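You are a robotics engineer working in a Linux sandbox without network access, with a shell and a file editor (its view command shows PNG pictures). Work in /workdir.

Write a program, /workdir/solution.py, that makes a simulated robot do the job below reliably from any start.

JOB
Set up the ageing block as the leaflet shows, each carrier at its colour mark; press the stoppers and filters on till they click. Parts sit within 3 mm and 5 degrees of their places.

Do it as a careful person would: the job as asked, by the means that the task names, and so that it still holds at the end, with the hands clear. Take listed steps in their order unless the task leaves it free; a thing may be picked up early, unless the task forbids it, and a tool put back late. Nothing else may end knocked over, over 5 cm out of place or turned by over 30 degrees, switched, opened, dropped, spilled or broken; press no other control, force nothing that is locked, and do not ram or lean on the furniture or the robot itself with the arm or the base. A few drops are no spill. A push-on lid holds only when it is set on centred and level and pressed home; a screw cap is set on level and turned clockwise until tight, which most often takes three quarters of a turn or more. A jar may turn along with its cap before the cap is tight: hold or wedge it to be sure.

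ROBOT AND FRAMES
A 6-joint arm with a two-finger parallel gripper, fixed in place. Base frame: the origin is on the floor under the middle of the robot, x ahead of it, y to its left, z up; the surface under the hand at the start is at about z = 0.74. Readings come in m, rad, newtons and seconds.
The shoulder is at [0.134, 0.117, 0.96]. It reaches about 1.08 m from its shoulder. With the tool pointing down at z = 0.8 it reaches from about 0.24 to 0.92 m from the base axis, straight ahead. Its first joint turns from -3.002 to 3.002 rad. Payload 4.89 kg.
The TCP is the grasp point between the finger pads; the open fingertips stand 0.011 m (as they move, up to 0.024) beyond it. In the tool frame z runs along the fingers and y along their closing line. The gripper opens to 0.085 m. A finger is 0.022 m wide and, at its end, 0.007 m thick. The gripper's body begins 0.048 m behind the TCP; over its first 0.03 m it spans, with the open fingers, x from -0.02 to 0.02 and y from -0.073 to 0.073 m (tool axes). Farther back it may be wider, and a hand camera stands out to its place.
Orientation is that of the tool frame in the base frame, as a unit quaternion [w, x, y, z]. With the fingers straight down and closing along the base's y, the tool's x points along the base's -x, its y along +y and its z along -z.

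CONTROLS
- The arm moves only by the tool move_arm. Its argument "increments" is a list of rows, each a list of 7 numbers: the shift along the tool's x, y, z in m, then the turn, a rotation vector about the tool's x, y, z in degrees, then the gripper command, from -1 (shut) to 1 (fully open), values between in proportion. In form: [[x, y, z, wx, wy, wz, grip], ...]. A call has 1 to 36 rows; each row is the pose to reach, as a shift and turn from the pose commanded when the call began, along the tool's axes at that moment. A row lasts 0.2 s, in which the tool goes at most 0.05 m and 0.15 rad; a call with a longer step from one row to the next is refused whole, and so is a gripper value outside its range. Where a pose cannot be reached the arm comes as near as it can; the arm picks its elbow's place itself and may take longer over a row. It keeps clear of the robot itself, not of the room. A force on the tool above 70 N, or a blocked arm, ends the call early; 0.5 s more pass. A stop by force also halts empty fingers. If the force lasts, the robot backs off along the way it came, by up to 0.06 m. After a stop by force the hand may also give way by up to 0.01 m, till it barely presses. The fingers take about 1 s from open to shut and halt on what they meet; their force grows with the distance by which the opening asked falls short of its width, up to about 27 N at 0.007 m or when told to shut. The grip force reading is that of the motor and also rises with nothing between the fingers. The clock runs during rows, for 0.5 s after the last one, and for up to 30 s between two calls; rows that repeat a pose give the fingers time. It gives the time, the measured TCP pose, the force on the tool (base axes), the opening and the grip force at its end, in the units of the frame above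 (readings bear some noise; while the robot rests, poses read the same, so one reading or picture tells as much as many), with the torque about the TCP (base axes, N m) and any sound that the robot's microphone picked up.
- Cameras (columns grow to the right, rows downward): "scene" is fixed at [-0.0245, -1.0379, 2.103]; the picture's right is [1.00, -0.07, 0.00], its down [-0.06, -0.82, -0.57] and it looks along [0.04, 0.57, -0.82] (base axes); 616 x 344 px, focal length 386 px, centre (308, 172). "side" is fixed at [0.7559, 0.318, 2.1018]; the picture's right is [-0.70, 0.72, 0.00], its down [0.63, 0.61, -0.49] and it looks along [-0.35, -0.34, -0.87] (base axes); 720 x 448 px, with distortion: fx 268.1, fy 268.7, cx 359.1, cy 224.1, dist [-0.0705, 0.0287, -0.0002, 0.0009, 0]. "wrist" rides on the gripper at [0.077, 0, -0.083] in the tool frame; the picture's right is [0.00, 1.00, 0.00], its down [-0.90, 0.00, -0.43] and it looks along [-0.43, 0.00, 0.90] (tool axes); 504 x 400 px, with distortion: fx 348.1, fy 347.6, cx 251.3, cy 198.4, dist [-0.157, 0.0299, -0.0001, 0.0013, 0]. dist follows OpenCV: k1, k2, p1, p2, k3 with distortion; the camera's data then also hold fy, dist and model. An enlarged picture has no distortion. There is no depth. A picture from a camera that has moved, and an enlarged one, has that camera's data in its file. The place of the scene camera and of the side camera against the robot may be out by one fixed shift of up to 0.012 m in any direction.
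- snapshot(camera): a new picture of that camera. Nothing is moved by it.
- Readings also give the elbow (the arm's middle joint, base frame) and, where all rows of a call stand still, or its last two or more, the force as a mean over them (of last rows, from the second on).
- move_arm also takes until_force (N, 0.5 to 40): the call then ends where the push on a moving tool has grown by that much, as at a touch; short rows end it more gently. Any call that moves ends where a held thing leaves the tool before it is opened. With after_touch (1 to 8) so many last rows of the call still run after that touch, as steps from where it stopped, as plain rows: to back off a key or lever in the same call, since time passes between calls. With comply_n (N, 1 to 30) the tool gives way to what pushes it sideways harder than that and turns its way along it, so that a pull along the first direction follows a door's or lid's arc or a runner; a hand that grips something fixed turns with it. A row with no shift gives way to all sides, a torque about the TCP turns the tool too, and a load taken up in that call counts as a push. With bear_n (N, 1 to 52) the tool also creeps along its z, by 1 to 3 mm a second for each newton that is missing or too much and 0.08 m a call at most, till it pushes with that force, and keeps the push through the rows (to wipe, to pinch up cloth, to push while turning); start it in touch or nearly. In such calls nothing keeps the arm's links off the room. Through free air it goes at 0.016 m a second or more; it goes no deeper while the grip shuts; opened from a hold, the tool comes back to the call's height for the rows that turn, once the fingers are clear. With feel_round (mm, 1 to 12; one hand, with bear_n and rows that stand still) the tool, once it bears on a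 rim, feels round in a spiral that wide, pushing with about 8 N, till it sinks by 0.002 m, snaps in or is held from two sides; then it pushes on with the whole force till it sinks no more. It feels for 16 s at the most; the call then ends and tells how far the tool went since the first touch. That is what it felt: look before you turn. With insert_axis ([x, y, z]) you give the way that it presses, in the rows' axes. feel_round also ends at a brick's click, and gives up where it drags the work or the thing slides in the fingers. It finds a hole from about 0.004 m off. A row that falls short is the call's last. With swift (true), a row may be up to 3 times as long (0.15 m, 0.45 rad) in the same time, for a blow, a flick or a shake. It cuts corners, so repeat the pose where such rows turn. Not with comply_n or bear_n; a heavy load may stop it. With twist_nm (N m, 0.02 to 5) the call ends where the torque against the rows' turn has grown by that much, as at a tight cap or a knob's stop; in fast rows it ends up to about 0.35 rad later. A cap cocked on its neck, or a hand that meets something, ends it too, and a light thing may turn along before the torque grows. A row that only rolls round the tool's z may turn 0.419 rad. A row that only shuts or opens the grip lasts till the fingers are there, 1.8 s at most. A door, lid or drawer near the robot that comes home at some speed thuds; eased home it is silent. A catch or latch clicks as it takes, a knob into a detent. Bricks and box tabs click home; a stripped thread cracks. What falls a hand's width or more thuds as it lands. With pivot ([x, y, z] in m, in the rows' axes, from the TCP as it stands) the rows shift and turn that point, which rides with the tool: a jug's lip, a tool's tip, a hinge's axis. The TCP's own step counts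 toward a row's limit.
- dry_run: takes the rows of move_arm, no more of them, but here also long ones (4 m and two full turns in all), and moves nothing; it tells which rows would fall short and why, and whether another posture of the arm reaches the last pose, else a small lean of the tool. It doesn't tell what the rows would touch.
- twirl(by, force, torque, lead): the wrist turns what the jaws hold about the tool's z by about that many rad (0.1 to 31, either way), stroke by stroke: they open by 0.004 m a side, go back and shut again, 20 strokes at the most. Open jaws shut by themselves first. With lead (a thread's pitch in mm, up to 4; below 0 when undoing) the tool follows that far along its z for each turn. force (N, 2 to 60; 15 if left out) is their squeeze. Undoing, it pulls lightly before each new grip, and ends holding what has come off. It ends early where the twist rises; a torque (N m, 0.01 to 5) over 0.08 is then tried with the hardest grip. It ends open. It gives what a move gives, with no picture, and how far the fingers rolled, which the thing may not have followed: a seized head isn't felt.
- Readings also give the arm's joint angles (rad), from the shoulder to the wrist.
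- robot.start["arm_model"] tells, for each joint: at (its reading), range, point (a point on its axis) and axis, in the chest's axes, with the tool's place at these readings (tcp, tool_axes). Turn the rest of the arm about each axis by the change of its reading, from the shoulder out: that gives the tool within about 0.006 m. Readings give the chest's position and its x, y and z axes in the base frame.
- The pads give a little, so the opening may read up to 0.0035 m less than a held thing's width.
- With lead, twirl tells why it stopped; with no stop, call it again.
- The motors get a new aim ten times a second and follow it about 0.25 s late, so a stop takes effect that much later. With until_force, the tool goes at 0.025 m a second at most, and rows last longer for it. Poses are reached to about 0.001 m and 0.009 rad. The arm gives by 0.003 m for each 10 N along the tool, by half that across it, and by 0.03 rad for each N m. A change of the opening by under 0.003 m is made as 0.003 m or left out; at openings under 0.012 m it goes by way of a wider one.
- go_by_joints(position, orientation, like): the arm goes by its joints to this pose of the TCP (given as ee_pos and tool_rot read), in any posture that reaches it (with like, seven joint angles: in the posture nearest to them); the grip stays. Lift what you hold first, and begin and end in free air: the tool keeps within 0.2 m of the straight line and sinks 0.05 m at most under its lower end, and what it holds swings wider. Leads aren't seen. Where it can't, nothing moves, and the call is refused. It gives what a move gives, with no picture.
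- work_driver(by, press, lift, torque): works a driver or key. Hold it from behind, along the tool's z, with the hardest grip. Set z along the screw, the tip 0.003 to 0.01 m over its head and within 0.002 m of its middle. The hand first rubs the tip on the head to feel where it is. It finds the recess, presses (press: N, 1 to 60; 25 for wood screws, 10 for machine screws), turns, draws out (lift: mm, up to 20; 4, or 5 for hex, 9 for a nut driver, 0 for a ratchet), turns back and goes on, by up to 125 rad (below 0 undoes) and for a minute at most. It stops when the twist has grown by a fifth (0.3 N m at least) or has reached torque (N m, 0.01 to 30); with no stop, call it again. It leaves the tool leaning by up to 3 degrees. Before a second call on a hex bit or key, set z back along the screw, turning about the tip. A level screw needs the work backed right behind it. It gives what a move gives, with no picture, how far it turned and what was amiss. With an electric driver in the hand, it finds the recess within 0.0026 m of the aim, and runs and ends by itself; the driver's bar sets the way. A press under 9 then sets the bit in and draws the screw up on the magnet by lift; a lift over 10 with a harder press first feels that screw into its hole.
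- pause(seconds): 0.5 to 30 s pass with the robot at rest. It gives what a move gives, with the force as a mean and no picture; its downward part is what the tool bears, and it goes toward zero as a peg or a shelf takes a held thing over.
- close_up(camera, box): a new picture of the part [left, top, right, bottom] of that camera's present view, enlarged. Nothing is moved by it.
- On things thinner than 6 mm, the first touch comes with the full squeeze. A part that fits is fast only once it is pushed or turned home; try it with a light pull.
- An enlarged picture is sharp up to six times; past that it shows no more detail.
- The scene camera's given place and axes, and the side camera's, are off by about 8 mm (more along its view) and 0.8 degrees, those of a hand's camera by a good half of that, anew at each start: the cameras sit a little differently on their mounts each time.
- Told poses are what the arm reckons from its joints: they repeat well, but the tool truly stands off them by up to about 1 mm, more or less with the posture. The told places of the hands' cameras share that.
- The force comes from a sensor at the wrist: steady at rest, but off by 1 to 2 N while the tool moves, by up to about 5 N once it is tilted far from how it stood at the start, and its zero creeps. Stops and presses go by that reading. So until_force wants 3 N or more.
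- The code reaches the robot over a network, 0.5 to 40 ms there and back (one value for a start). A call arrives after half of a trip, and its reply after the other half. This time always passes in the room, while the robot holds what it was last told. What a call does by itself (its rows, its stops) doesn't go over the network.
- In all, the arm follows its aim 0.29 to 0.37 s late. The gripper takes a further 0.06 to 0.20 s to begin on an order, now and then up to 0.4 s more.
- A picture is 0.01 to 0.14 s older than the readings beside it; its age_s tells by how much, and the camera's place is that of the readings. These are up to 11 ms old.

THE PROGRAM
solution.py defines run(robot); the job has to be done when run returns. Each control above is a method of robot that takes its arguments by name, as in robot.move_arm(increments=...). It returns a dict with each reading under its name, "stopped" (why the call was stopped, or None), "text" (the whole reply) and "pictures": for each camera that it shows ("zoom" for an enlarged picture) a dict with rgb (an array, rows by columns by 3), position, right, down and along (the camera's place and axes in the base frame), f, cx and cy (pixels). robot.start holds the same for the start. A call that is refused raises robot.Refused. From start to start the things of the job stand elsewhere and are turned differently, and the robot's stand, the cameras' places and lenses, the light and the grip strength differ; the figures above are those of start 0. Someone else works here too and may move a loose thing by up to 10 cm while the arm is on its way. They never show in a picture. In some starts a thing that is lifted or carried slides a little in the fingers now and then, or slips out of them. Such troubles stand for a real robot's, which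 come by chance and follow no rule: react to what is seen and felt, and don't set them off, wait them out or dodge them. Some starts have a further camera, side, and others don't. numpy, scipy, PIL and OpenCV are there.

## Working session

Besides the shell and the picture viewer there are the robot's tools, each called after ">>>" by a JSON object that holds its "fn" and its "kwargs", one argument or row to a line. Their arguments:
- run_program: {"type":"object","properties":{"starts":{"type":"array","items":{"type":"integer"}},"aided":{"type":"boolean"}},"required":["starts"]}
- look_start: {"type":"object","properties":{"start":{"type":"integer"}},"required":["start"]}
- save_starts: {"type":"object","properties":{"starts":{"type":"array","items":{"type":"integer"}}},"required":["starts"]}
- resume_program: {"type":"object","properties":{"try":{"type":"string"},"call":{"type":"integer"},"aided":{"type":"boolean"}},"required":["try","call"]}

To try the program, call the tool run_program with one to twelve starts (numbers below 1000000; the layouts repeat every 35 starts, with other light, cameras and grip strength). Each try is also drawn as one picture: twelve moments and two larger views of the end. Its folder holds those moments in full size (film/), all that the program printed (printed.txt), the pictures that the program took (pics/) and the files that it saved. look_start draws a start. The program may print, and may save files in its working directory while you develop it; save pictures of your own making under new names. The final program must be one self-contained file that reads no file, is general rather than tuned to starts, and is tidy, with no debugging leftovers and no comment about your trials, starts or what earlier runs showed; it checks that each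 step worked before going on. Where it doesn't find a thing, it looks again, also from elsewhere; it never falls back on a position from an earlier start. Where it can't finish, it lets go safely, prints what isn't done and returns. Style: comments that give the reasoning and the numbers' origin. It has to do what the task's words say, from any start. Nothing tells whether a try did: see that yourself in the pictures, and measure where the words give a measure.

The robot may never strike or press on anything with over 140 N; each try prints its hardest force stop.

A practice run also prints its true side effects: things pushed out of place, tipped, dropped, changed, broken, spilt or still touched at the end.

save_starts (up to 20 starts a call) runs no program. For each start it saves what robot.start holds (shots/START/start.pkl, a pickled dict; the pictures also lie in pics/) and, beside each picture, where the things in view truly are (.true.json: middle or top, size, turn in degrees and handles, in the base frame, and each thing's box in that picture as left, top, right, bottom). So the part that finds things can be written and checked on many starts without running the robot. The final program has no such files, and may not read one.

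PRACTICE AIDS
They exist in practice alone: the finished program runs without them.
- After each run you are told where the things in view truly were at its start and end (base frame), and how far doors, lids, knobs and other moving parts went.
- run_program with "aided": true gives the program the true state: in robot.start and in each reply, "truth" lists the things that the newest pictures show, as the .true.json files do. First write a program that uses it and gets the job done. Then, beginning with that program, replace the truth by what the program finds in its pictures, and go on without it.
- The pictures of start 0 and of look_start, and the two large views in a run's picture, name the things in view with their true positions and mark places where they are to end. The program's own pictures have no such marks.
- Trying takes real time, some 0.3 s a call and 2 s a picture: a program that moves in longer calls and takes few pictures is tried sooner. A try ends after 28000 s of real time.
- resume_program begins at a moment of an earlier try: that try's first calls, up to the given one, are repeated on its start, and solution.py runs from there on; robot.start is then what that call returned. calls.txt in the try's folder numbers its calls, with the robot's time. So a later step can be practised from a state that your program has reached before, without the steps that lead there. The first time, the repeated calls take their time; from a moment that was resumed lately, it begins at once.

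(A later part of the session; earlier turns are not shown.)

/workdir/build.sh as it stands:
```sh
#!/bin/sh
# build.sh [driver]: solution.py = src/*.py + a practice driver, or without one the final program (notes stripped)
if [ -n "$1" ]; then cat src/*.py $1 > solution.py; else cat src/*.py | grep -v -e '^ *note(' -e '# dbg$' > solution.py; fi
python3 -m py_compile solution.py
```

```bash
cd /workdir && cat src/l_job.py src/i_grips.py
```

```text
# ---------------------------------------------------------------- the job

def candidates(world, kind, socket):
    """The loose parts that may go into this socket; a carrier has to have the hue of its mark."""
    parts = [part for part in world.loose() if part.kind is kind]
    # Hues are unit vectors: 0.7 allows 45 degrees, and the marks' hues lie at least 70 apart.
    return [part for part in parts if kind is not CARRIER or part.hue @ socket.hue > 0.7]


def in_the_way(world, kind, seat):
    """The loose parts that lie where a part has to pass on its way to the seat."""
    way = seat(np.outer(span(-kind.half, kind.half + kind.sink, 0.005), UP))
    way = way[way[:, 2] > BLOCK.top - 0.005]
    return [part for part in world.loose() if part.gaps(way).min() < kind.radius]


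def lift_for(world, part):
    """How far a part has to be lifted to be free: further if it is in a hole of the block."""
    local = world.fixtures[BLOCK].inverse()(part.pose.at)
    in_hole = np.hypot(local[0] - BLOCK.holes[:, 0], local[1]).min() < 0.012
    return max(0.05, in_hole * (part.kind.seat + part.kind.sink + HOVER - local[2]))


def plan_aside(world, part, away_from=None):
    """The cheapest way to take a part to a free place."""
    start, best = Options(world, part, part.pose, 0.05), Plan(np.inf)
    for halt in halts(world, part, 180, away_from):
        plan = plan_move(start, Options(world, part, halt, 0.05), False, best.cost)
        best = plan if plan.grip else best
    return best


def neighbours_in_the_way(world, part, seat):
    """The fewest loose parts near this one without which it could be seated."""
    near = [other for other in world.loose() if other is not part and norm(other.pose.at - part.pose.at) < 0.25]
    if not (near and plan_seating(world, part, seat, near).grip):
        return []
    for other in sorted(near, key=lambda other: -norm(other.pose.at - part.pose.at)):
        rest = [one for one in near if one is not other]
        if rest and plan_seating(world, part, seat, rest).grip:
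            near = rest
    return near


def plan_step(world, part, seat):
    """Which part to move and how, to get this part toward its seat (with seat None: out of the way).

    One that can't be seated from where it is goes to a roomier place, or its neighbours do. Failing
    that, the fingers open less; and since the clutter's outline is generous, at last the hand may
    brush it. It comes in by feel."""
    for brush, gape in ((0.0, GAPE), (0.0, GAPE / 2), (0.008, GAPE / 2), (0.016, GAPE / 2)):
        world.brush, world.gape = brush, gape
        plan = plan_seating(world, part, seat) if seat else Plan(np.inf)
        moved, plan = part, plan if plan.grip else plan_aside(world, part)
        for other in neighbours_in_the_way(world, part, seat) if seat and not plan.grip else ():
            if not plan.grip:
                moved, plan = other, plan_aside(world, other, part.pose.at)
        if plan.grip:
            break
    world.brush, world.gape = 0.0, GAPE
    if not plan.grip:
        raise Trouble(f"there is no way to get hold of the {part}")
    return moved, plan


def advance(arm, kind, socket):
    """One move toward filling a socket with a part of this kind; tells whether one now sits there."""
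    world = arm.world
    seat = socket.seat(world.fixtures[BLOCK], kind)
    parts = candidates(world, kind, socket)
    if not parts:
        raise Trouble(f"no {kind.name} for it is to be seen")
    # What lies over the socket goes first; then the easiest part, which makes room for the others.
    first = in_the_way(world, kind, seat) or parts
    part = min(first, key=lambda part: plan_seating(world, part, seat).cost) if len(first) > 1 else first[0]
    if not inspect(arm, part):
        look_round(arm)
        return False
    part, plan = plan_step(world, part, seat if part in parts else None)
    note("plan", part, plan.cost, plan.seating, plan.grip.seating_cost, angle(plan.pick.axis, -UP), angle(plan.drop.axis, -UP))
    take(arm, part, plan, lift_for(world, part))
    if not plan.seating:
        set_down(arm, plan.drop)
        if not inspect(arm, part):
            look_round(arm)
        return False
    seat_held(arm, socket)
    # What has clicked stays in any case: pulling at it would draw out what it sits on.
    if kind.clicks or sits(arm, part, socket):
        part.placed, socket.parts[kind] = True, part
    if kind.clicks and not sits(arm, part, socket):
        print(f"the {part} in {socket.name} has clicked, but isn't seen to sit squarely")
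    return part.placed


def hand_up(arm):
    arm.line(Pose(*forward(arm.raised(arm.pose, CRUISE))[:2]), until_force=15)


def recover(arm):
    """After a step went wrong: sets down what is still held and brings the hand up."""
    for _ in range(2):
        try:
            if holding(arm):
                put_aside(arm)
        except Trouble:
            hand_up(arm)
    if holding(arm):
        # With no way to a free place, it is lowered where it is till it touches.
        lower(arm, arm.pose.shifted((BENCH - arm.pose.at[2]) * UP), 0)
        release(arm)
    arm.held = None
    hand_up(arm)


def fill(arm, kind, socket):
    """Tries till a part of this kind sits in the socket; tells whether it does."""
    troubles = 0
    for _ in range(12):
        try:
            if kind in socket.parts or advance(arm, kind, socket):
                # Whatever goes onto a carrier may have turned it.
                if CARRIER in socket.parts and not true_up(arm, socket):
                    print(f"the carrier in {socket.name} may not face the front squarely")
                return True
        except Trouble as trouble:
            print(f"{kind.name} for {socket.name}: {trouble}")
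            try:
                recover(arm)
                if troubles >= 4:
                    break
                # A lost part may lie anywhere; and at a second mishap the map itself may be at fault.
                if troubles or any(part.pose is None for part in arm.world.parts):
                    look_round(arm, troubles)
            except Trouble as trouble:
                print(f"while starting afresh: {trouble}")
            troubles += 1
    return kind in socket.parts


def take_stock(arm, bores):
    """Finds the block, calibrates the camera on it, finds the parts and reads the marks."""
    world = arm.world
    world.move_block(find_block(arm))
    # Till the camera is calibrated, a first survey only serves to keep the arm off tall things.
    world.cloud = stereo_cloud(survey(arm, bearing(world.fixtures[BLOCK].at)))
    map_clutter(world)
    block, pictures = calibrate(arm, world.fixtures[BLOCK])
    world.move_block(block)
    pictures += look_round(arm)
    for bore in bores:
        # The marks are on the front of the block's base, in line with the bores.
        mark = grid(bore.x + span(-0.008, 0.008, 0.004), (-0.046, -0.043, -0.040), (-0.045,))
        bore.hue = hue(world, pictures, world.fixtures[BLOCK](mark))


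def work_through(arm, steps):
    """Takes the steps in their order; one that fails holds up only those that build on it."""
    held_up = []
    for kind, socket in steps:
        if socket not in held_up and not fill(arm, kind, socket):
            held_up.append(socket)


def run(robot):
    arm = Arm(robot, World())
    home = arm.pose
    names = "bore 1", "bore 2", "bore 3", "the small hole"
    *bores, hole = [Socket(name, x) for name, x in zip(names, BLOCK.holes[:, 0])]
    # The leaflet's order.
    steps = [(THERMOMETER, hole)] + [(kind, bore) for kind in (TUBE, CARRIER, STOPPER, FILTER) for bore in bores]
    arm.world.parts = [Part(kind) for kind, _ in steps]
    # What is left after one round gets a second, since the bench is clearer by then.
    for _ in range(2):
        try:
            if bores[0].hue is None:
                take_stock(arm, bores)
            work_through(arm, steps)
            recover(arm)
            arm.travel(home)
        except Trouble as trouble:
            print(f"interrupted: {trouble}")
        steps = [(kind, socket) for kind, socket in steps if kind not in socket.parts]
        if not steps:
            print("All is set up.")
            return
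    print("Not done: " + ", ".join(f"{kind.name} in {socket.name}" for kind, socket in steps))


# ---------------------------------------------------------------- how to take a part

class Grip:
    """One way to hold a part: its pose in the tool frame (hold), the width between the pads,
    how far each stands off when open (gape), and how far the tool leans from the part's axis
    (None if it is held by its end faces)."""

    def __init__(self, hold, width, gape, cost=0.0, lean=None):
        self.hold, self.width, self.gape, self.cost = hold, width, gape, cost
        self.opened = width + 2 * gape
        # Leaning the camera's way, a part hides its own lower end and the place it is to go.
        self.seating_cost = np.inf if lean is None else cost + (lean / 40) ** 2 + max(lean - 15, 0) / 10


def side_grips(kind, handle, gape):
    """Grips across the part, the tool leaning to its axis by any angle."""
    low, high, radius = next(solid for solid in kind.solids if solid[0] < handle < solid[1])
    tip, line = tip_depth(2 * radius), span(low, high, 0.0005) - handle
    short = high - low < 0.02
    for lean, x, back in grid(span(-150, 150, 7.5), (-0.008, -0.004, 0.0, 0.004, 0.008) if short else (0.0,),
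                              (0.001, 0.0035, 0.006, 0.009, 0.013)):
        axis = np.array([np.sin(np.radians(lean)), 0, -np.cos(np.radians(lean))])
        anchor = np.array([x, 0, tip - back])
        # The pads touch along a line; the longer it is, the less the part can swing.
        touch = anchor + line[:, None] * axis
        depth = tip - touch[(np.abs(touch[:, 0]) < 0.010) & (touch[:, 2] < tip) & (touch[:, 2] > tip - 0.035), 2]
        length = 0.0005 * len(depth)
        if length > 0.006:
            cost = 4 * max(1 - length / (0.010 if short else 0.020), 0) + 100 * abs(x) + 10 * (kind.handles[0] - handle)
            # With the line at the pads' very ends, a thick part would be squeezed out.
            cost += (radius > 0.01) * max(1 - depth.mean() / 0.005, 0)
            yield Grip(Pose(anchor - handle * axis, frame(axis, np.array([0, 1.0, 0]))), 2 * radius, gape, cost, lean)


def face_grips(kind, gape):
    """Grips on the end faces of a short part, or of the dial beside its stem."""
    low, high = kind.solids[-1, :2] if kind is THERMOMETER else (-kind.half, kind.half)
    for sign, x, back in grid((-1, 1), (-0.005, 0, 0.005), [-0.004] if kind is THERMOMETER else [0.004, 0.008]):
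        axis = np.array([0, sign, 0.0])
        at = np.array([x, 0, tip_depth(high - low) - back]) - (low + high) / 2 * axis
        yield Grip(Pose(at, frame(axis, np.array([1.0, 0, 0]))), high - low, gape, 1.5 + 200 * abs(x))


@functools.cache
def grips(kind, gape):
    """The grips in which only the pads meet the part."""
    ways = [grip for handle in kind.handles for grip in side_grips(kind, handle, gape)]
    if kind not in (TUBE, CARRIER):
        ways += face_grips(kind, gape)
    alone, fitting = World(), []
    for grip in ways:
        alone.parts = [Part(kind, grip.hold)]
        spheres = hand_spheres(grip.width)
        gap = alone.gaps(spheres[:, :3]) - spheres[:, 3]
        if gap[:FINGER_SPHERES].min() > -0.0005 and gap[FINGER_SPHERES:].min() > 0.006:
            fitting.append(grip)
    return fitting


SPINS = np.radians(np.arange(0, 360, 7.5))
# How high a held part waits over its hole; from there the camera sees the hole past it.
HOVER = 0.025


def crowding(fingers, rest):
    """The cost of little room. Fingers are placed to about 1 mm; the rest is roughly modelled."""
    return np.where((fingers < 0.0012) | (rest < 0.005), np.inf,
                    3 * np.maximum(1 - fingers / 0.007, 0) ** 2 + 4 * np.maximum(1 - rest / 0.025, 0) ** 2)


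class Options:
    """The tool's poses for a part at one pose, by grip and by spin about the part's axis.

    The hand must also fit when raised by rise. Costs start as lower bounds from the arm's reach
    and the bench alone; weigh() adds the other things for the grips that matter."""

    def __init__(self, world, part, pose, rise, skip=(), only=None):
        if part.kind is not CARRIER and abs(pose.axis[2]) < 0.99:
            # A round part may be taken as turned so that at spin 0 the fingers close level.
            pose = Pose(pose.at, frame(pose.axis, np.cross(UP, pose.axis)))
        self.world, self.skip, self.grips = world, (part, *skip), [only] if only else grips(part.kind, world.gape)
        backs = [grip.hold.inverse() for grip in self.grips]
        spun = pose.axes @ turn(np.outer(SPINS, UP))
        self.at = pose.at + np.einsum("sij,gj->gsi", spun, [back.at for back in backs])
        self.axes = spun @ np.array([back.axes for back in backs])[:, None]
        tilt = angle(self.axes[..., 2], -UP)
        self.q, fits = inverse(self.at, self.axes)
        self.above, fits_above = inverse(self.at + rise * UP, self.axes)
        slack = np.min([np.minimum(q - JOINT_LOW, JOINT_HIGH - q) for q in (self.q, self.above)], (0, -1))
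        self.ease = np.where(fits & fits_above & (tilt < 66), np.maximum(1 - slack / 0.2, 0)
                             + (tilt / 45) ** 2 + 0.1 * np.abs(self.q[..., 5]), np.inf)
        self.cost, self.weighed = self.ease.copy(), np.zeros(len(backs), bool)
        for g, grip in enumerate(self.grips):
            spheres = hand_spheres(grip.width)
            height = self.at[g, :, 2:] + self.axes[g, :, 2] @ spheres[:, :3].T - spheres[:, 3] - BENCH
            self.cost[g] += crowding(height[:, :FINGER_SPHERES].min(1), height[:, FINGER_SPHERES:].min(1))

    def weigh(self, g):
        spins = np.flatnonzero(np.isfinite(self.cost[g]))
        if len(spins) and not self.weighed[g]:
            q, above, grip = self.q[g, spins], self.above[g, spins], self.grips[g]
            way = np.vstack([q + share * (above - q) for share in (0, 0.4, 1)])
            fingers, rest = (room.reshape(3, -1).min(0) for room in self.world.room(way, grip.opened, self.skip))
            fingers = np.minimum(fingers, self.world.room(q, grip.width, self.skip)[0])
            tips = self.at[g, spins, None] + fingertips(grip.opened) @ self.axes[g, spins].transpose(0, 2, 1)
            off = tips[:, :, None] - self.world.snags
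            snagged = ((norm(off[..., :2]) < 0.012) & (off[..., 2] < 0.002)).sum((1, 2))
            self.cost[g, spins] = self.ease[g, spins] + crowding(fingers, rest) + 2 * snagged
        self.weighed[g] = True

    def tool(self, g, spin):
        return Pose(self.at[g, spin], self.axes[g, spin])


class Plan:
    """Where the tool takes a part (pick), where it lets go (drop), and whether that is at the part's seat."""

    def __init__(self, cost, grip=None, pick=None, drop=None, seating=False):
        self.cost, self.grip, self.pick, self.drop, self.seating = cost, grip, pick, drop, seating


def plan_move(start, goal, seating, limit=np.inf, keyed=False):
    """The cheapest pair of options with one grip. A keyed part may only end half a turn on."""
    own = np.array([grip.seating_cost if seating else grip.cost for grip in start.grips])
    bound, best = own + start.cost.min(1) + goal.cost.min(1), Plan(limit)
    barred = np.where(keyed & (np.abs(np.sin(SPINS[:, None] - SPINS)) > 0.01), np.inf, 0)
    for g in np.argsort(bound):
        if bound[g] >= best.cost:
            break
        start.weigh(g)
        if own[g] + start.cost[g].min() + goal.cost[g].min() < best.cost:
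            goal.weigh(g)
            total = own[g] + start.cost[g][:, None] + goal.cost[g] + barred
            i, j = np.unravel_index(total.argmin(), total.shape)
            if total[i, j] < best.cost:
                best = Plan(total[i, j], start.grips[g], start.tool(g, i), goal.tool(g, j), seating)
    return best


def free_spots(world, part, away_from=None):
    """The roomiest level places among the fixtures, where there is sure to be bench."""
    corners = np.vstack([pose(grid(*fixture.boxes[1].T[:2], (0,))) for fixture, pose in world.fixtures.items()])[:, :2]
    hull = cv2.convexHull(corners.astype(np.float32))
    places = grid(*[span(low, high, 0.015) for low, high in zip(corners.min(0), corners.max(0))])
    spots = np.array([(x, y, BENCH) for x, y in places if cv2.pointPolygonTest(hull, (x, y), True) > 0.025])
    spots[:, 2] = world.floor(spots)
    ring = min(part.kind.half + 0.005, 0.04) * level(np.radians(np.arange(0, 360, 30)))
    spots = spots[(world.floor(spots[:, None] + ring) == spots[:, 2:]).all(1)]
    over = spots + 0.03 * UP
    room = np.minimum(world.gaps(over, (part,), boards=False), world.clutter_gaps(over))
    merit = room - 0.3 * np.maximum(np.abs(norm(spots[:, :2] - SHOULDER[:2]) - 0.62) - 0.1, 0)
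    if away_from is not None:
        merit -= np.maximum(0.3 - norm(spots - away_from), 0)
    chosen = []
    for k in np.argsort(-merit):
        if len(chosen) < 3 and all(norm(spots[k] - spot) > 0.06 for spot in chosen):
            chosen.append(spots[k])
    return chosen


def halts(world, part, most_tilt=100, away_from=None):
    """Free poses in which a part may be set down; a lying one with its top end about toward the robot."""
    spheres = part.kind.spheres()
    for spot in free_spots(world, part, away_from):
        for tilt, height in part.kind.rests:
            for off in () if tilt > most_tilt else (140, -140, 105, -105) if tilt % 180 else (0,):
                pose = Pose(spot + height * UP, tilted(tilt, bearing(spot) + np.radians(off)))
                centres = pose(spheres[:, :3])
                room = np.minimum(world.gaps(centres, (part,), boards=False), world.clutter_gaps(centres))
                if (room - spheres[:, 3]).min() > 0.012 and world.floor(centres).max() <= spot[2]:
                    yield pose


def plan_seating(world, part, seat, skip=()):
    """Straight to the seat if that goes well enough; else to a free spot, to be taken anew."""
    start = Options(world, part, part.pose, 0.05, skip)
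    # Some reach is kept in hand, since the part may sink 0.01 m between the pads.
    end = Options(world, part, seat, part.kind.sink + HOVER + 0.01)
    keyed = part.kind is CARRIER
    best = plan_move(start, end, True, keyed=keyed)
    # A halt on the way is worth about as much as a grip that leans by 60 degrees.
    detour = 3.5
    for halt in halts(world, part) if best.cost > detour + 2 else ():
        between = Options(world, part, halt, 0.05)
        first = plan_move(start, between, False, 2 * (best.cost - detour))
        if first.grip:
            then = plan_move(between, end, True, best.cost - detour - first.cost / 2, keyed)
            if then.grip:
                first.cost = detour + first.cost / 2 + then.cost
                best = first
    return best
```

```bash
cd /workdir && ./build.sh drv/log.py && cp -r src src_pre041 && du -sh runs && df -h /workdir | tail -1
```

```text
10G	runs
/dev/vda        252G   12G   70G  15% /
```

>>> {"fn": "run_program", "kwargs": {
  "starts": [1059,1056,1058,1060,1061,1062,1069,1071]
}}

```text
start 1059: the program ran to its end; ended at 1531 s after 793 calls; force stops 0; side effects: none; picture: runs/041_start1059/film.png
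truly, at the start (base frame, m): ageing block middle [0.824, -0.207, 0.768], turned -91.0 degrees; ageing tube middle [0.8, 0.148, 0.803], turned -86.0 degrees; specimen carrier middle [0.815, -0.467, 0.823], turned -90.0 degrees; ageing tube middle [0.686, 0.121, 0.803], turned 2.0 degrees; specimen carrier middle [0.815, -0.537, 0.823], turned -90.0 degrees; ageing tube middle [0.705, -0.145, 0.795], turned 107.0 degrees; specimen carrier middle [0.815, -0.397, 0.823], turned -90.0 degrees; dial thermometer middle [0.939, -0.597, 0.749], turned -65.0 degrees; bored stopper middle [0.945, -0.008, 0.754], turned -6.0 degrees; air filter middle [0.648, -0.444, 0.752], turned -14.0 degrees; bored stopper middle [0.889, 0.0, 0.754], turned -4.0 degrees; air filter middle [0.772, -0.414, 0.76], turned -31.0 degrees; bored stopper middle [0.683, -0.083, 0.754], turned 110.0 degrees; air filter middle [0.721, -0.534, 0.76], turned 8.0 degrees; brown kit box right lid wing middle [0.682, 0.327, 0.741], turned to 0.0 degrees (shut 90.0, open 0.0); tube board middle [0.76, 0.075, 0.759], turned -86.0 degrees
truly, at the end (base frame, m): ageing block middle [0.824, -0.207, 0.768], turned -91.0 degrees; ageing tube middle [0.825, -0.185, 0.807], turned -103.0 degrees; specimen carrier middle [0.825, -0.124, 0.831], turned -91.0 degrees; ageing tube middle [0.825, -0.125, 0.807], turned -21.0 degrees; specimen carrier middle [0.824, -0.184, 0.831], turned -91.0 degrees; ageing tube middle [0.823, -0.245, 0.807], turned 91.0 degrees; specimen carrier middle [0.822, -0.245, 0.831], turned -90.0 degrees; dial thermometer middle [0.822, -0.296, 0.796], turned -4.0 degrees; bored stopper middle [0.823, -0.245, 0.862], turned -23.0 degrees; air filter middle [0.825, -0.125, 0.906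], turned 16.0 degrees; bored stopper middle [0.825, -0.125, 0.862], turned -12.0 degrees; air filter middle [0.823, -0.245, 0.906], turned -24.0 degrees; bored stopper middle [0.825, -0.185, 0.862], turned 109.0 degrees; air filter middle [0.824, -0.184, 0.906], turned 30.0 degrees; brown kit box right lid wing middle [0.682, 0.327, 0.741], turned to 0.0 degrees (shut 90.0, open 0.0); tube board middle [0.76, 0.075, 0.759], turned -86.0 degrees
truly, parts that move: brown kit box right lid wing turns from 90 (shut) to 0 (open) degrees: 0 at the start, 0 to 0 on the way, 0 at the end; brown kit box lid turns from 90 (shut) to 0 (open) degrees: 0 at the start, 0 to 0 on the way, 0 at the end; brown kit box lid flap turns from 90 (shut) to 0 (open) degrees: 0 at the start, 0 to 0 on the way, 0 at the end; brown kit box right side turns from 90 (shut) to 0 (open) degrees: 0 at the start, 0 to 0 on the way, 0 at the end; brown kit box right back ear turns from 90 (shut) to 0 (open) degrees: 0 at the start, 0 to 0 on the way, 0 at the end
carrier for bore 1: the carrier didn't come up (stopped in row 1: the held thing left the tool; the commanded pose is now the measured one)
carrier for bore 1: the carrier didn't come up (stopped in row 1: the held thing left the tool; the commanded pose is now the measured one)
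All is set up.

start 1056: the program ran to its end; ended at 967 s after 527 calls; force stops 0; side effects: none; picture: runs/041_start1056/film.png
truly, at the start (base frame, m): ageing block middle [0.791, 0.152, 0.768], turned -177.0 degrees; ageing tube middle [0.887, 0.418, 0.795], turned -33.0 degrees; specimen carrier middle [0.797, -0.057, 0.823], turned -99.0 degrees; ageing tube middle [0.774, 0.458, 0.803], turned -113.0 degrees; specimen carrier middle [0.786, -0.126, 0.823], turned -99.0 degrees; ageing tube middle [0.846, 0.303, 0.795], turned -126.0 degrees; specimen carrier middle [0.807, 0.012, 0.823], turned -99.0 degrees; dial thermometer middle [0.649, -0.211, 0.749], turned 34.0 degrees; bored stopper middle [0.665, 0.256, 0.754], turned 8.0 degrees; air filter middle [0.904, -0.062, 0.752], turned -72.0 degrees; bored stopper middle [0.658, 0.402, 0.754], turned 16.0 degrees; air filter middle [0.757, -0.016, 0.76], turned 167.0 degrees; bored stopper middle [0.701, 0.471, 0.762], turned 107.0 degrees; air filter middle [0.666, -0.059, 0.76], turned -9.0 degrees; blue plug middle [0.706, -0.301, 0.746], turned 1.0 degrees; blue plug middle [0.742, -0.301, 0.746], turned 1.0 degrees
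truly, at the end (base frame, m): ageing block middle [0.791, 0.152, 0.768], turned -177.0 degrees; ageing tube middle [0.753, 0.15, 0.807], turned -52.0 degrees; specimen carrier middle [0.874, 0.156, 0.831], turned 4.0 degrees; ageing tube middle [0.874, 0.156, 0.807], turned -133.0 degrees; specimen carrier middle [0.814, 0.152, 0.831], turned 4.0 degrees; ageing tube middle [0.813, 0.153, 0.807], turned -139.0 degrees; specimen carrier middle [0.753, 0.15, 0.831], turned -177.0 degrees; dial thermometer middle [0.7, 0.147, 0.795], turned -113.0 degrees; bored stopper middle [0.753, 0.15, 0.862], turned -4.0 degrees; air filter middle [0.874, 0.156, 0.906], turned -54.0 degrees; bored stopper middle [0.874, 0.156, 0.862], turned -4.0 degrees; air filter middle [0.814, 0.152, 0.906], turned -174.0 degrees; bored stopper middle [0.813, 0.153, 0.862], turned 72.0 degrees; air filter middle [0.753, 0.15, 0.906], turned 9.0 degrees; blue plug middle [0.706, -0.301, 0.746], turned 1.0 degrees; blue plug middle [0.742, -0.301, 0.746], turned 1.0 degrees
truly, parts that move: brown kit box right lid wing turns from 90 (shut) to 0 (open) degrees: 0 at the start, 0 to 0 on the way, 0 at the end; brown kit box lid flap turns from 90 (shut) to 0 (open) degrees: 0 at the start, 0 to 0 on the way, 0 at the end
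All is set up.

start 1058: the program ran to its end; ended at 1047 s after 591 calls; force stops 0; side effects: none; picture: runs/041_start1058/film.png
truly, at the start (base frame, m): ageing block middle [0.442, -0.53, 0.768], turned -140.0 degrees; ageing tube middle [0.609, -0.43, 0.795], turned 116.0 degrees; specimen carrier middle [0.246, -0.694, 0.823], turned -135.0 degrees; ageing tube middle [0.535, -0.314, 0.803], turned 66.0 degrees; specimen carrier middle [0.197, -0.744, 0.823], turned -135.0 degrees; ageing tube middle [0.478, -0.203, 0.795], turned 6.0 degrees; specimen carrier middle [0.296, -0.645, 0.823], turned -135.0 degrees; dial thermometer middle [0.301, -0.76, 0.749], turned -7.0 degrees; bored stopper middle [0.602, -0.217, 0.762], turned 140.0 degrees; air filter middle [0.323, -0.851, 0.752], turned -129.0 degrees; bored stopper middle [0.451, -0.337, 0.757], turned -65.0 degrees; air filter middle [0.074, -0.765, 0.751], turned -26.0 degrees; bored stopper middle [0.275, -0.516, 0.754], turned -65.0 degrees; air filter middle [0.369, -0.707, 0.752], turned 95.0 degrees; tube board middle [0.584, -0.281, 0.759], turned -131.0 degrees; brown kit box lid flap middle [0.719, -0.186, 0.741], turned to 0.0 degrees (shut 90.0, open 0.0)
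truly, at the end (base frame, m): ageing block middle [0.442, -0.53, 0.768], turned -140.0 degrees; ageing tube middle [0.413, -0.555, 0.807], turned 97.0 degrees; specimen carrier middle [0.506, -0.479, 0.831], turned -139.0 degrees; ageing tube middle [0.505, -0.478, 0.807], turned 54.0 degrees; specimen carrier middle [0.459, -0.517, 0.831], turned -140.0 degrees; ageing tube middle [0.459, -0.516, 0.807], turned -18.0 degrees; specimen carrier middle [0.414, -0.554, 0.831], turned -138.0 degrees; dial thermometer middle [0.373, -0.589, 0.796], turned -99.0 degrees; bored stopper middle [0.459, -0.516, 0.862], turned 83.0 degrees; air filter middle [0.506, -0.478, 0.906], turned -103.0 degrees; bored stopper middle [0.413, -0.555, 0.862], turned -41.0 degrees; air filter middle [0.414, -0.554, 0.906], turned -78.0 degrees; bored stopper middle [0.505, -0.478, 0.862], turned -34.0 degrees; air filter middle [0.459, -0.517, 0.906], turned 105.0 degrees; tube board middle [0.584, -0.281, 0.759], turned -131.0 degrees; brown kit box lid flap middle [0.719, -0.186, 0.741], turned to 0.0 degrees (shut 90.0, open 0.0)
truly, parts that move: brown kit box lid flap turns from 90 (shut) to 0 (open) degrees: 0 at the start, 0 to 0 on the way, 0 at the end; brown kit box lid turns from 90 (shut) to 0 (open) degrees: 0 at the start, 0 to 0 on the way, 0 at the end; brown kit box right lid wing turns from 90 (shut) to 0 (open) degrees: 0 at the start, 0 to 0 on the way, 0 at the end
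stopper for bore 2: the arm was stopped on its way (stopped in row 5: the held thing left the tool; the commanded pose is now the measured one)
All is set up.

start 1060: the program ran to its end; ended at 994 s after 546 calls; force stops 0; side effects: none; picture: runs/041_start1060/film.png
truly, at the start (base frame, m): ageing block middle [0.731, -0.26, 0.768], turned -176.0 degrees; ageing tube middle [0.766, 0.145, 0.803], turned -88.0 degrees; specimen carrier middle [0.754, -0.475, 0.823], turned -96.0 degrees; ageing tube middle [0.772, -0.119, 0.795], turned 173.0 degrees; specimen carrier middle [0.746, -0.544, 0.823], turned -96.0 degrees; ageing tube middle [0.608, -0.062, 0.795], turned 143.0 degrees; specimen carrier middle [0.761, -0.405, 0.823], turned -96.0 degrees; dial thermometer middle [0.648, -0.55, 0.757], turned -145.0 degrees; bored stopper middle [0.64, -0.151, 0.754], turned -45.0 degrees; air filter middle [0.875, -0.52, 0.752], turned 148.0 degrees; bored stopper middle [0.832, 0.037, 0.756], turned 102.0 degrees; air filter middle [0.682, -0.376, 0.76], turned 116.0 degrees; bored stopper middle [0.711, -0.107, 0.754], turned 27.0 degrees; air filter middle [0.851, -0.4, 0.752], turned 100.0 degrees; tube board middle [0.724, 0.074, 0.759], turned -88.0 degrees
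truly, at the end (base frame, m): ageing block middle [0.731, -0.26, 0.768], turned -176.0 degrees; ageing tube middle [0.813, -0.255, 0.807], turned -119.0 degrees; specimen carrier middle [0.813, -0.256, 0.831], turned 6.0 degrees; ageing tube middle [0.693, -0.263, 0.807], turned 158.0 degrees; specimen carrier middle [0.753, -0.259, 0.831], turned 5.0 degrees; ageing tube middle [0.752, -0.259, 0.807], turned 135.0 degrees; specimen carrier middle [0.693, -0.262, 0.831], turned -176.0 degrees; dial thermometer middle [0.641, -0.267, 0.796], turned 156.0 degrees; bored stopper middle [0.752, -0.259, 0.862], turned -54.0 degrees; air filter middle [0.693, -0.263, 0.906], turned 153.0 degrees; bored stopper middle [0.693, -0.263, 0.862], turned 87.0 degrees; air filter middle [0.753, -0.259, 0.906], turned 115.0 degrees; bored stopper middle [0.813, -0.255, 0.862], turned 16.0 degrees; air filter middle [0.813, -0.255, 0.906], turned 103.0 degrees; tube board middle [0.724, 0.074, 0.759], turned -88.0 degrees
truly, parts that move: brown kit box lid flap turns from 90 (shut) to 0 (open) degrees: 0 at the start, 0 to 0 on the way, 0 at the end; brown kit box lid turns from 90 (shut) to 0 (open) degrees: 0 at the start, 0 to 0 on the way, 0 at the end; brown kit box right lid wing turns from 90 (shut) to 0 (open) degrees: 0 at the start, 0 to 0 on the way, 0 at the end
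All is set up.

start 1061: the program ran to its end; ended at 1061 s after 595 calls; force stops 0; side effects: none; picture: runs/041_start1061/film.png
truly, at the start (base frame, m): ageing block middle [0.773, -0.242, 0.768], turned -90.0 degrees; ageing tube middle [0.608, 0.015, 0.795], turned -106.0 degrees; specimen carrier middle [0.765, -0.517, 0.823], turned -90.0 degrees; ageing tube middle [0.849, -0.047, 0.795], turned -105.0 degrees; specimen carrier middle [0.765, -0.587, 0.823], turned -90.0 degrees; ageing tube middle [0.651, -0.284, 0.795], turned 156.0 degrees; specimen carrier middle [0.765, -0.447, 0.823], turned -90.0 degrees; dial thermometer middle [0.919, -0.546, 0.749], turned -53.0 degrees; bored stopper middle [0.822, 0.047, 0.754], turned 2.0 degrees; air filter middle [0.852, -0.425, 0.752], turned 76.0 degrees; bored stopper middle [0.634, -0.187, 0.754], turned 12.0 degrees; air filter middle [0.6, -0.505, 0.752], turned -168.0 degrees; bored stopper middle [0.723, -0.054, 0.762], turned -112.0 degrees; air filter middle [0.706, -0.65, 0.76], turned 14.0 degrees
truly, at the end (base frame, m): ageing block middle [0.773, -0.242, 0.768], turned -90.0 degrees; ageing tube middle [0.773, -0.28, 0.807], turned -122.0 degrees; specimen carrier middle [0.774, -0.16, 0.831], turned -88.0 degrees; ageing tube middle [0.773, -0.22, 0.807], turned -116.0 degrees; specimen carrier middle [0.773, -0.22, 0.831], turned -89.0 degrees; ageing tube middle [0.773, -0.161, 0.807], turned 171.0 degrees; specimen carrier middle [0.773, -0.281, 0.831], turned -89.0 degrees; dial thermometer middle [0.774, -0.331, 0.796], turned 16.0 degrees; bored stopper middle [0.773, -0.22, 0.862], turned -19.0 degrees; air filter middle [0.773, -0.22, 0.906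], turned 83.0 degrees; bored stopper middle [0.773, -0.161, 0.862], turned 19.0 degrees; air filter middle [0.774, -0.16, 0.906], turned -137.0 degrees; bored stopper middle [0.773, -0.28, 0.862], turned -125.0 degrees; air filter middle [0.773, -0.281, 0.906], turned 36.0 degrees
truly, parts that move: brown kit box lid turns from 90 (shut) to 0 (open) degrees: 0 at the start, 0 to 0 on the way, 0 at the end; brown kit box back wall turns from 90 (shut) to 0 (open) degrees: -0 at the start, -0 to -0 on the way, -0 at the end; brown kit box lid flap turns from 90 (shut) to 0 (open) degrees: 0 at the start, 0 to 0 on the way, 0 at the end; brown kit box right lid wing turns from 90 (shut) to 0 (open) degrees: 0 at the start, 0 to 0 on the way, 0 at the end; brown kit box right back ear turns from 90 (shut) to 0 (open) degrees: 0 at the start, 0 to 0 on the way, 0 at the end
stopper for bore 2: the fingers didn't get hold of the stopper
All is set up.

start 1062: the program ran to its end; ended at 997 s after 545 calls; force stops 0; side effects: none; picture: runs/041_start1062/film.png
truly, at the start (base frame, m): ageing block middle [0.845, -0.152, 0.768], turned -89.0 degrees; ageing tube middle [0.708, 0.169, 0.803], turned 177.0 degrees; specimen carrier middle [0.789, -0.411, 0.823], turned -90.0 degrees; ageing tube middle [0.744, -0.045, 0.795], turned -3.0 degrees; specimen carrier middle [0.789, -0.481, 0.823], turned -90.0 degrees; ageing tube middle [0.698, -0.183, 0.795], turned -101.0 degrees; specimen carrier middle [0.789, -0.341, 0.823], turned -90.0 degrees; dial thermometer middle [0.898, -0.614, 0.749], turned -8.0 degrees; bored stopper middle [0.668, -0.048, 0.754], turned -78.0 degrees; air filter middle [0.798, -0.584, 0.752], turned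 59.0 degrees; bored stopper middle [0.932, 0.022, 0.754], turned -87.0 degrees; air filter middle [0.649, -0.608, 0.752], turned -117.0 degrees; bored stopper middle [0.631, 0.011, 0.754], turned -3.0 degrees; air filter middle [0.894, -0.421, 0.752], turned 42.0 degrees
truly, at the end (base frame, m): ageing block middle [0.845, -0.152, 0.768], turned -89.0 degrees; ageing tube middle [0.846, -0.19, 0.807], turned 148.0 degrees; specimen carrier middle [0.843, -0.071, 0.831], turned -88.0 degrees; ageing tube middle [0.844, -0.071, 0.807], turned 0.0 degrees; specimen carrier middle [0.843, -0.131, 0.831], turned -88.0 degrees; ageing tube middle [0.844, -0.131, 0.807], turned -92.0 degrees; specimen carrier middle [0.847, -0.19, 0.831], turned -89.0 degrees; dial thermometer middle [0.845, -0.242, 0.796], turned 68.0 degrees; bored stopper middle [0.844, -0.131, 0.862], turned -89.0 degrees; air filter middle [0.846, -0.19, 0.906], turned 81.0 degrees; bored stopper middle [0.844, -0.071, 0.862], turned -82.0 degrees; air filter middle [0.843, -0.071, 0.906], turned -78.0 degrees; bored stopper middle [0.846, -0.19, 0.862], turned 0.0 degrees; air filter middle [0.843, -0.131, 0.906], turned 59.0 degrees
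truly, parts that move: brown kit box right lid wing turns from 90 (shut) to 0 (open) degrees: 0 at the start, 0 to 0 on the way, 0 at the end; brown kit box lid turns from 90 (shut) to 0 (open) degrees: 0 at the start, 0 to 0 on the way, 0 at the end; brown kit box lid flap turns from 90 (shut) to 0 (open) degrees: 0 at the start, 0 to 0 on the way, 0 at the end
All is set up.

start 1069: the program ran to its end; ended at 1167 s after 627 calls; force stops 0; side effects: none; picture: runs/041_start1069/film.png
truly, at the start (base frame, m): ageing block middle [0.863, -0.217, 0.768], turned -87.0 degrees; ageing tube middle [0.771, -0.049, 0.803], turned 169.0 degrees; specimen carrier middle [0.799, -0.482, 0.823], turned -87.0 degrees; ageing tube middle [0.627, 0.055, 0.755], turned -95.0 degrees; specimen carrier middle [0.802, -0.552, 0.823], turned -87.0 degrees; ageing tube middle [0.736, -0.325, 0.795], turned -150.0 degrees; specimen carrier middle [0.795, -0.412, 0.823], turned -87.0 degrees; dial thermometer middle [0.895, -0.669, 0.749], turned -139.0 degrees; bored stopper middle [0.645, 0.116, 0.754], turned -47.0 degrees; air filter middle [0.718, -0.485, 0.76], turned 172.0 degrees; bored stopper middle [0.645, -0.151, 0.754], turned 85.0 degrees; air filter middle [0.938, -0.567, 0.752], turned 134.0 degrees; bored stopper middle [0.661, -0.216, 0.754], turned 89.0 degrees; air filter middle [0.895, -0.46, 0.752], turned 175.0 degrees; brown kit box right lid wing middle [0.682, 0.327, 0.741], turned to 0.0 degrees (shut 90.0, open 0.0); brown kit box lid flap middle [0.79, 0.227, 0.741], turned to 0.0 degrees (shut 90.0, open 0.0)
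truly, at the end (base frame, m): ageing block middle [0.863, -0.217, 0.768], turned -87.0 degrees; ageing tube middle [0.86, -0.134, 0.807], turned 163.0 degrees; specimen carrier middle [0.86, -0.133, 0.831], turned -87.0 degrees; ageing tube middle [0.865, -0.255, 0.807], turned -145.0 degrees; specimen carrier middle [0.862, -0.194, 0.831], turned -86.0 degrees; ageing tube middle [0.862, -0.194, 0.807], turned -140.0 degrees; specimen carrier middle [0.866, -0.255, 0.831], turned -86.0 degrees; dial thermometer middle [0.867, -0.308, 0.795], turned 111.0 degrees; bored stopper middle [0.86, -0.134, 0.862], turned -66.0 degrees; air filter middle [0.86, -0.134, 0.906], turned -164.0 degrees; bored stopper middle [0.865, -0.255, 0.862], turned -50.0 degrees; air filter middle [0.866, -0.255, 0.906], turned 152.0 degrees; bored stopper middle [0.862, -0.194, 0.862], turned 92.0 degrees; air filter middle [0.862, -0.194, 0.906], turned -174.0 degrees; brown kit box right lid wing middle [0.682, 0.327, 0.741], turned to 0.0 degrees (shut 90.0, open 0.0); brown kit box lid flap middle [0.79, 0.227, 0.741], turned to 0.0 degrees (shut 90.0, open 0.0)
truly, parts that move: brown kit box right lid wing turns from 90 (shut) to 0 (open) degrees: 0 at the start, 0 to 0 on the way, 0 at the end; brown kit box lid flap turns from 90 (shut) to 0 (open) degrees: 0 at the start, 0 to 0 on the way, 0 at the end; brown kit box lid turns from 90 (shut) to 0 (open) degrees: 0 at the start, 0 to 0 on the way, 0 at the end
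stopper for bore 3: the fingers didn't get hold of the stopper
All is set up.

start 1071: the program ran to its end; ended at 1132 s after 616 calls; force stops 0; side effects: none; picture: runs/041_start1071/film.png
truly, at the start (base frame, m): ageing block middle [0.827, 0.003, 0.768], turned -94.0 degrees; ageing tube middle [0.769, 0.264, 0.803], turned 154.0 degrees; specimen carrier middle [0.815, -0.267, 0.823], turned -90.0 degrees; ageing tube middle [0.694, 0.029, 0.795], turned -138.0 degrees; specimen carrier middle [0.815, -0.337, 0.823], turned -90.0 degrees; ageing tube middle [0.643, 0.094, 0.795], turned -152.0 degrees; specimen carrier middle [0.815, -0.197, 0.823], turned -90.0 degrees; dial thermometer middle [0.645, -0.256, 0.749], turned 170.0 degrees; bored stopper middle [0.647, 0.179, 0.754], turned -70.0 degrees; air filter middle [0.759, -0.423, 0.76], turned -9.0 degrees; bored stopper middle [0.642, 0.26, 0.754], turned 168.0 degrees; air filter middle [0.894, -0.298, 0.752], turned 146.0 degrees; bored stopper middle [0.713, 0.095, 0.754], turned 159.0 degrees; air filter middle [0.867, -0.244, 0.752], turned 163.0 degrees; tube board middle [0.77, 0.262, 0.759], turned -90.0 degrees
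truly, at the end (base frame, m): ageing block middle [0.827, 0.003, 0.768], turned -94.0 degrees; ageing tube middle [0.83, 0.025, 0.807], turned 139.0 degrees; specimen carrier middle [0.834, 0.085, 0.831], turned -93.0 degrees; ageing tube middle [0.833, 0.085, 0.807], turned -133.0 degrees; specimen carrier middle [0.83, 0.024, 0.831], turned -94.0 degrees; ageing tube middle [0.825, -0.035, 0.807], turned -155.0 degrees; specimen carrier middle [0.825, -0.035, 0.831], turned -94.0 degrees; dial thermometer middle [0.821, -0.087, 0.796], turned 78.0 degrees; bored stopper middle [0.833, 0.085, 0.862], turned -72.0 degrees; air filter middle [0.834, 0.085, 0.906], turned 24.0 degrees; bored stopper middle [0.83, 0.025, 0.862], turned 152.0 degrees; air filter middle [0.825, -0.035, 0.906], turned 158.0 degrees; bored stopper middle [0.825, -0.035, 0.862], turned 146.0 degrees; air filter middle [0.83, 0.024, 0.906], turned -178.0 degrees; tube board middle [0.77, 0.262, 0.759], turned -90.0 degrees
truly, parts that move: brown kit box right lid wing turns from 90 (shut) to 0 (open) degrees: 0 at the start, 0 to 0 on the way, 0 at the end; brown kit box right back ear turns from 90 (shut) to 0 (open) degrees: 0 at the start, 0 to 0 on the way, 0 at the end; brown kit box lid flap turns from 90 (shut) to 0 (open) degrees: 0 at the start, 0 to 0 on the way, 0 at the end
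stopper for bore 3: the fingers didn't get hold of the stopper
All is set up.
```

```bash
cd /workdir && cp -r src src_run041 && cat summ.py && python3 summ.py 041 1059 | grep -v doubtful | cut -c1-170 | head -120
```

```text
import sys,re,glob,numpy as np
# summ.py run [start]: anomalies in the logs
def nums(s): return [float(x) for x in re.findall(r'-?\d+\.?\d*(?:e-?\d+)?',re.sub(r'\[n\d+\]|np.float\d+','',s))]
for d in sorted(glob.glob(f'runs/{int(sys.argv[1]):03d}_start{sys.argv[2] if len(sys.argv)>2 else "*"}'),key=lambda d:int(d.split('start')[1])):
    print('==',d); tw=[]
    for l in open(d+'/log.txt'):
        w=l.split(); 
        if len(w)<2 or not w[0].isdigit(): continue
        k=w[1]; n=nums(l)[1:]; show=False
        if k in('TROUBLE','rim','felt','blocked','nudge','gone','block','doubtful','set','aside'): show=True
        if k=='!!' and 'snap' not in l: show=True
        if k=='held': show=n[0]<.5 or np.linalg.norm(n[1:4])>1.5 or np.linalg.norm(n[4:7])>3
        if k=='taken': show=n[0]<.45 or np.linalg.norm(n[1:4])>2.5
        if k=='hover': show=n[0]<.4 or n[1]>.002
        if k=='target': show=n[0]<.5 or np.linalg.norm(n[1:4])>2
        if k=='sits': show=np.mean(n[:2])<.5 or np.linalg.norm(n[2:5])>2.2 or n[5]>2.5
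        if k=='inspect': show=n[0]<{'thermometer':.42,'tube':.75,'carrier':.7,'stopper':.78,'filter':.93}[w[2]]
        if k=='plan': show=n[0]>5
        if k=='push': show=n[0]>22 or (n[0]>6 and n[0]<15)
        if k=='twist': tw.append(f"{n[0]:.1f}"+(f"/{n[-1]:.0f}" if 'TRUE' in l and '[]' not in l else '')); show=n[1]<.42
        if k=='end': print('  twists',' '.join(tw),'real',round(n[0]),'MB',n[1:])
        if show: print(' ',re.sub(r'\s+',' ',l.replace('np.float64','').replace('; the commanded pose is now the measured one',''))[:150])
== runs/041_start1059
  307 set down carrier [ 0.242 -0.268 -0.166] stopped in row 7: the force on the tool changed by as much as was asked; the commanded pose now lies on th
  358 set down carrier [-0.257 0.106 -2.097] stopped in row 8: the force on the tool changed by as much as was asked; the commanded pose now lies on the
  374 plan thermometer 13.19 False inf 45.67 9 
  406 set down thermometer [0.517 0.342 0.654] stopped in row 7: the force on the tool changed by as much as was asked; the commanded pose now lies on t
  425 plan thermometer 5.337 True 1.116 59.76 22.5 
  448 held thermometer 0.8283 [-1.465 1.564 0.609] [-1.026 -2.623 -1.047] first 0.8283 other 0.9207 [n009] 
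  472 sits thermometer [0.825 0.975] [-3.049 -1.027 0.207] 3.699 [n011] 
  626 inspect carrier 0.3305 [ 0.735 -0.014 0.757] 97.24 0.1588 
  708 TROUBLE the carrier didn't come up (stopped in row 1: the held thing left the tool) 
  778 inspect carrier 0.4537 [ 0.772 -0.918 0.75 ] 93.08 0.1749 
  783 inspect carrier 0.5535 [ 0.77 -0.947 0.749] 92.15 0.1787 
  789 inspect carrier 0.4267 [ 0.772 -0.918 0.751] 95 0.1783 
  822 TROUBLE the carrier didn't come up (stopped in row 1: the held thing left the tool) 
  890 inspect carrier 0.6524 [ 0.707 -0.725 0.744] 91.63 0.007259 
  922 plan carrier 9.482 False 5.213 7.323 3 
  956 set down carrier [-0.139 0.411 -2.178] stopped in row 8: the force on the tool changed by as much as was asked; the commanded pose now lies on the
  973 plan carrier 5.83 False 2.823 41.86 52.5 
  1002 set down carrier [0.123 0.186 0.699] stopped in row 6: the force on the tool changed by as much as was asked; the commanded pose now lies on the 
  1032 held carrier 0.9077 [-0.28 -1.016 1.298] [-0.003 0.026 -3.899] first 0.9077 other 0.8958 [n037] 
  twists 2.6 -0.0 0.3 0.9 -0.3 -0.0 0.7 -0.2 -0.0 0.6 real 1267 MB [364.0]
```

```bash
cd /workdir && awk '$1>=600 && $1<=1075' runs/041_start1059/log.txt | sed 's/np.float64//g; s/; the commanded.*//' | cut -c1-190
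```

```text
609 push 6 0.3855 [ 0.1  1.  -0.7] 0.0316 False 
620 sits tube [0.844 0.795] [ 1.044 -0.847  0.409] 0.4607 [n026]
626 inspect carrier 0.3305 [ 0.735 -0.014  0.757] 97.24 0.1588 
656 candidate carrier 0.8718 [ 0.734 -0.079  0.754] 
685 inspect carrier 0.9035 [ 0.736 -0.08   0.753] 96.21 0.005022 
694 inspect carrier 0.9285 [ 0.736 -0.08   0.752] 96.22 0.0004414 
694 plan carrier 0.9631 False 5.213 6.697 3 
702 hover carrier [0.795] 0.0006769 True [n027]
707 grip carrier 0.0068 0.008 5.213 43 [1.4 0.5 1.7] 
707 taken carrier 0.9182 [ 1.284 -0.285  0.101] [3.839 0.02  0.045] [0.008 0.   ] [n028]
708 TROUBLE the carrier didn't come up (stopped in row 1: the held thing left the tool
748 candidate carrier 0.857 [ 0.77  -0.943  0.747] 
778 inspect carrier 0.4537 [ 0.772 -0.918  0.75 ] 93.08 0.1749 
783 inspect carrier 0.5535 [ 0.77  -0.947  0.749] 92.15 0.1787 
789 inspect carrier 0.4267 [ 0.772 -0.918  0.751] 95 0.1783 
789 candidate carrier 0.8451 [ 0.731 -0.077  0.756] 
802 inspect carrier 0.8485 [ 0.732 -0.079  0.753] 97.8 0.004601 
810 inspect carrier 1.004 [ 0.733 -0.078  0.752] 95.41 0.006175 
810 plan carrier 0.718 False 5.213 5.664 3 
816 hover carrier [0.823] 0.0006736 True [n029]
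821 grip carrier 0.0071 0.008 5.213 42.8 [0.9 0.1 0.5] 
821 taken carrier 0.466 [ 0.053 -0.028 -0.006] [-2.972 -0.003  0.183] [0.002 0.   ] [n030]
822 TROUBLE the carrier didn't come up (stopped in row 1: the held thing left the tool
863 candidate carrier 0.9071 [ 0.706 -0.725  0.749] 
890 inspect carrier 0.6524 [ 0.707 -0.725  0.744] 91.63 0.007259 
890 candidate carrier 0.8653 [ 0.729 -0.078  0.751] 
914 inspect carrier 0.8994 [ 0.729 -0.078  0.752] 96.15 0.002245 
922 inspect carrier 0.9252 [ 0.728 -0.078  0.753] 97.32 0.002543 
922 plan carrier 9.482 False 5.213 7.323 3 
932 hover carrier [0.825] 0.001015 True [n031]
937 grip carrier 0.0077 0.008 5.213 43.6 [ 0.3  0.7 -1.4] 
937 taken carrier 0.8435 [0.342 0.121 0.02 ] [0.219 0.012 0.119] [0.008 0.   ] [n032]
956 set down carrier [-0.139  0.411 -2.178] stopped in row 8: the force on the tool changed by as much as was asked
967 inspect carrier 0.9397 [0.724 0.129 0.756] 94.29 0.003096 
973 inspect carrier 0.9473 [0.724 0.129 0.756] 94.29 0.0008391 
973 plan carrier 5.83 False 2.823 41.86 52.5 
981 hover carrier [0.795] 0.0007567 True [n033]
985 grip carrier 0.008 0.008 2.823 44.1 [-0.5 -1.  -1.6] 
985 taken carrier 0.7991 [ 0.567 -0.174  0.455] [1.536 0.02  0.703] [0.008 0.   ] [n034]
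1002 set down carrier [0.123 0.186 0.699] stopped in row 6: the force on the tool changed by as much as was asked
1011 inspect carrier 0.9302 [ 0.712 -0.242  0.815] 0.1885 0.001532 
1016 inspect carrier 0.9377 [ 0.713 -0.242  0.815] 0.142 0.0003495 
1016 plan carrier 0.1284 True 0 0.142 4.436e-06 
1021 hover carrier [0.919] 0.0001461 True [n035]
1026 grip carrier 0.008 0.008 0 43.7 [ 0.1 -0.5 -1.3] 
1026 taken carrier 0.8385 [ 0.05   0.726 -0.003] [ 0.368 -0.029 -0.081] [0. 0.] [n036]
1032 held carrier 0.9077 [-0.28  -1.016  1.298] [-0.003  0.026 -3.899] first 0.9077 other 0.8958 [n037]
1032 target 0.9274 [ 0.128 -0.434 -0.001] [-0.29  -0.367] [n038]
1050 push 6 -1.021 [ 0.4  0.  -0.5] 0.0077 False 
1059 sits carrier [0.78  0.731] [0.82  0.504 0.107] 0.07609 [n039]
1061 twist 2.629 0.8816 [-0.578  0.797  0.777] 62 28.53 [n040]
1066 hover carrier [0.724] 0.0003631 True [n041]
1071 grip carrier 0.008 0.008 0 43.7 [ 0.1 -0.2 -1.3] 
```

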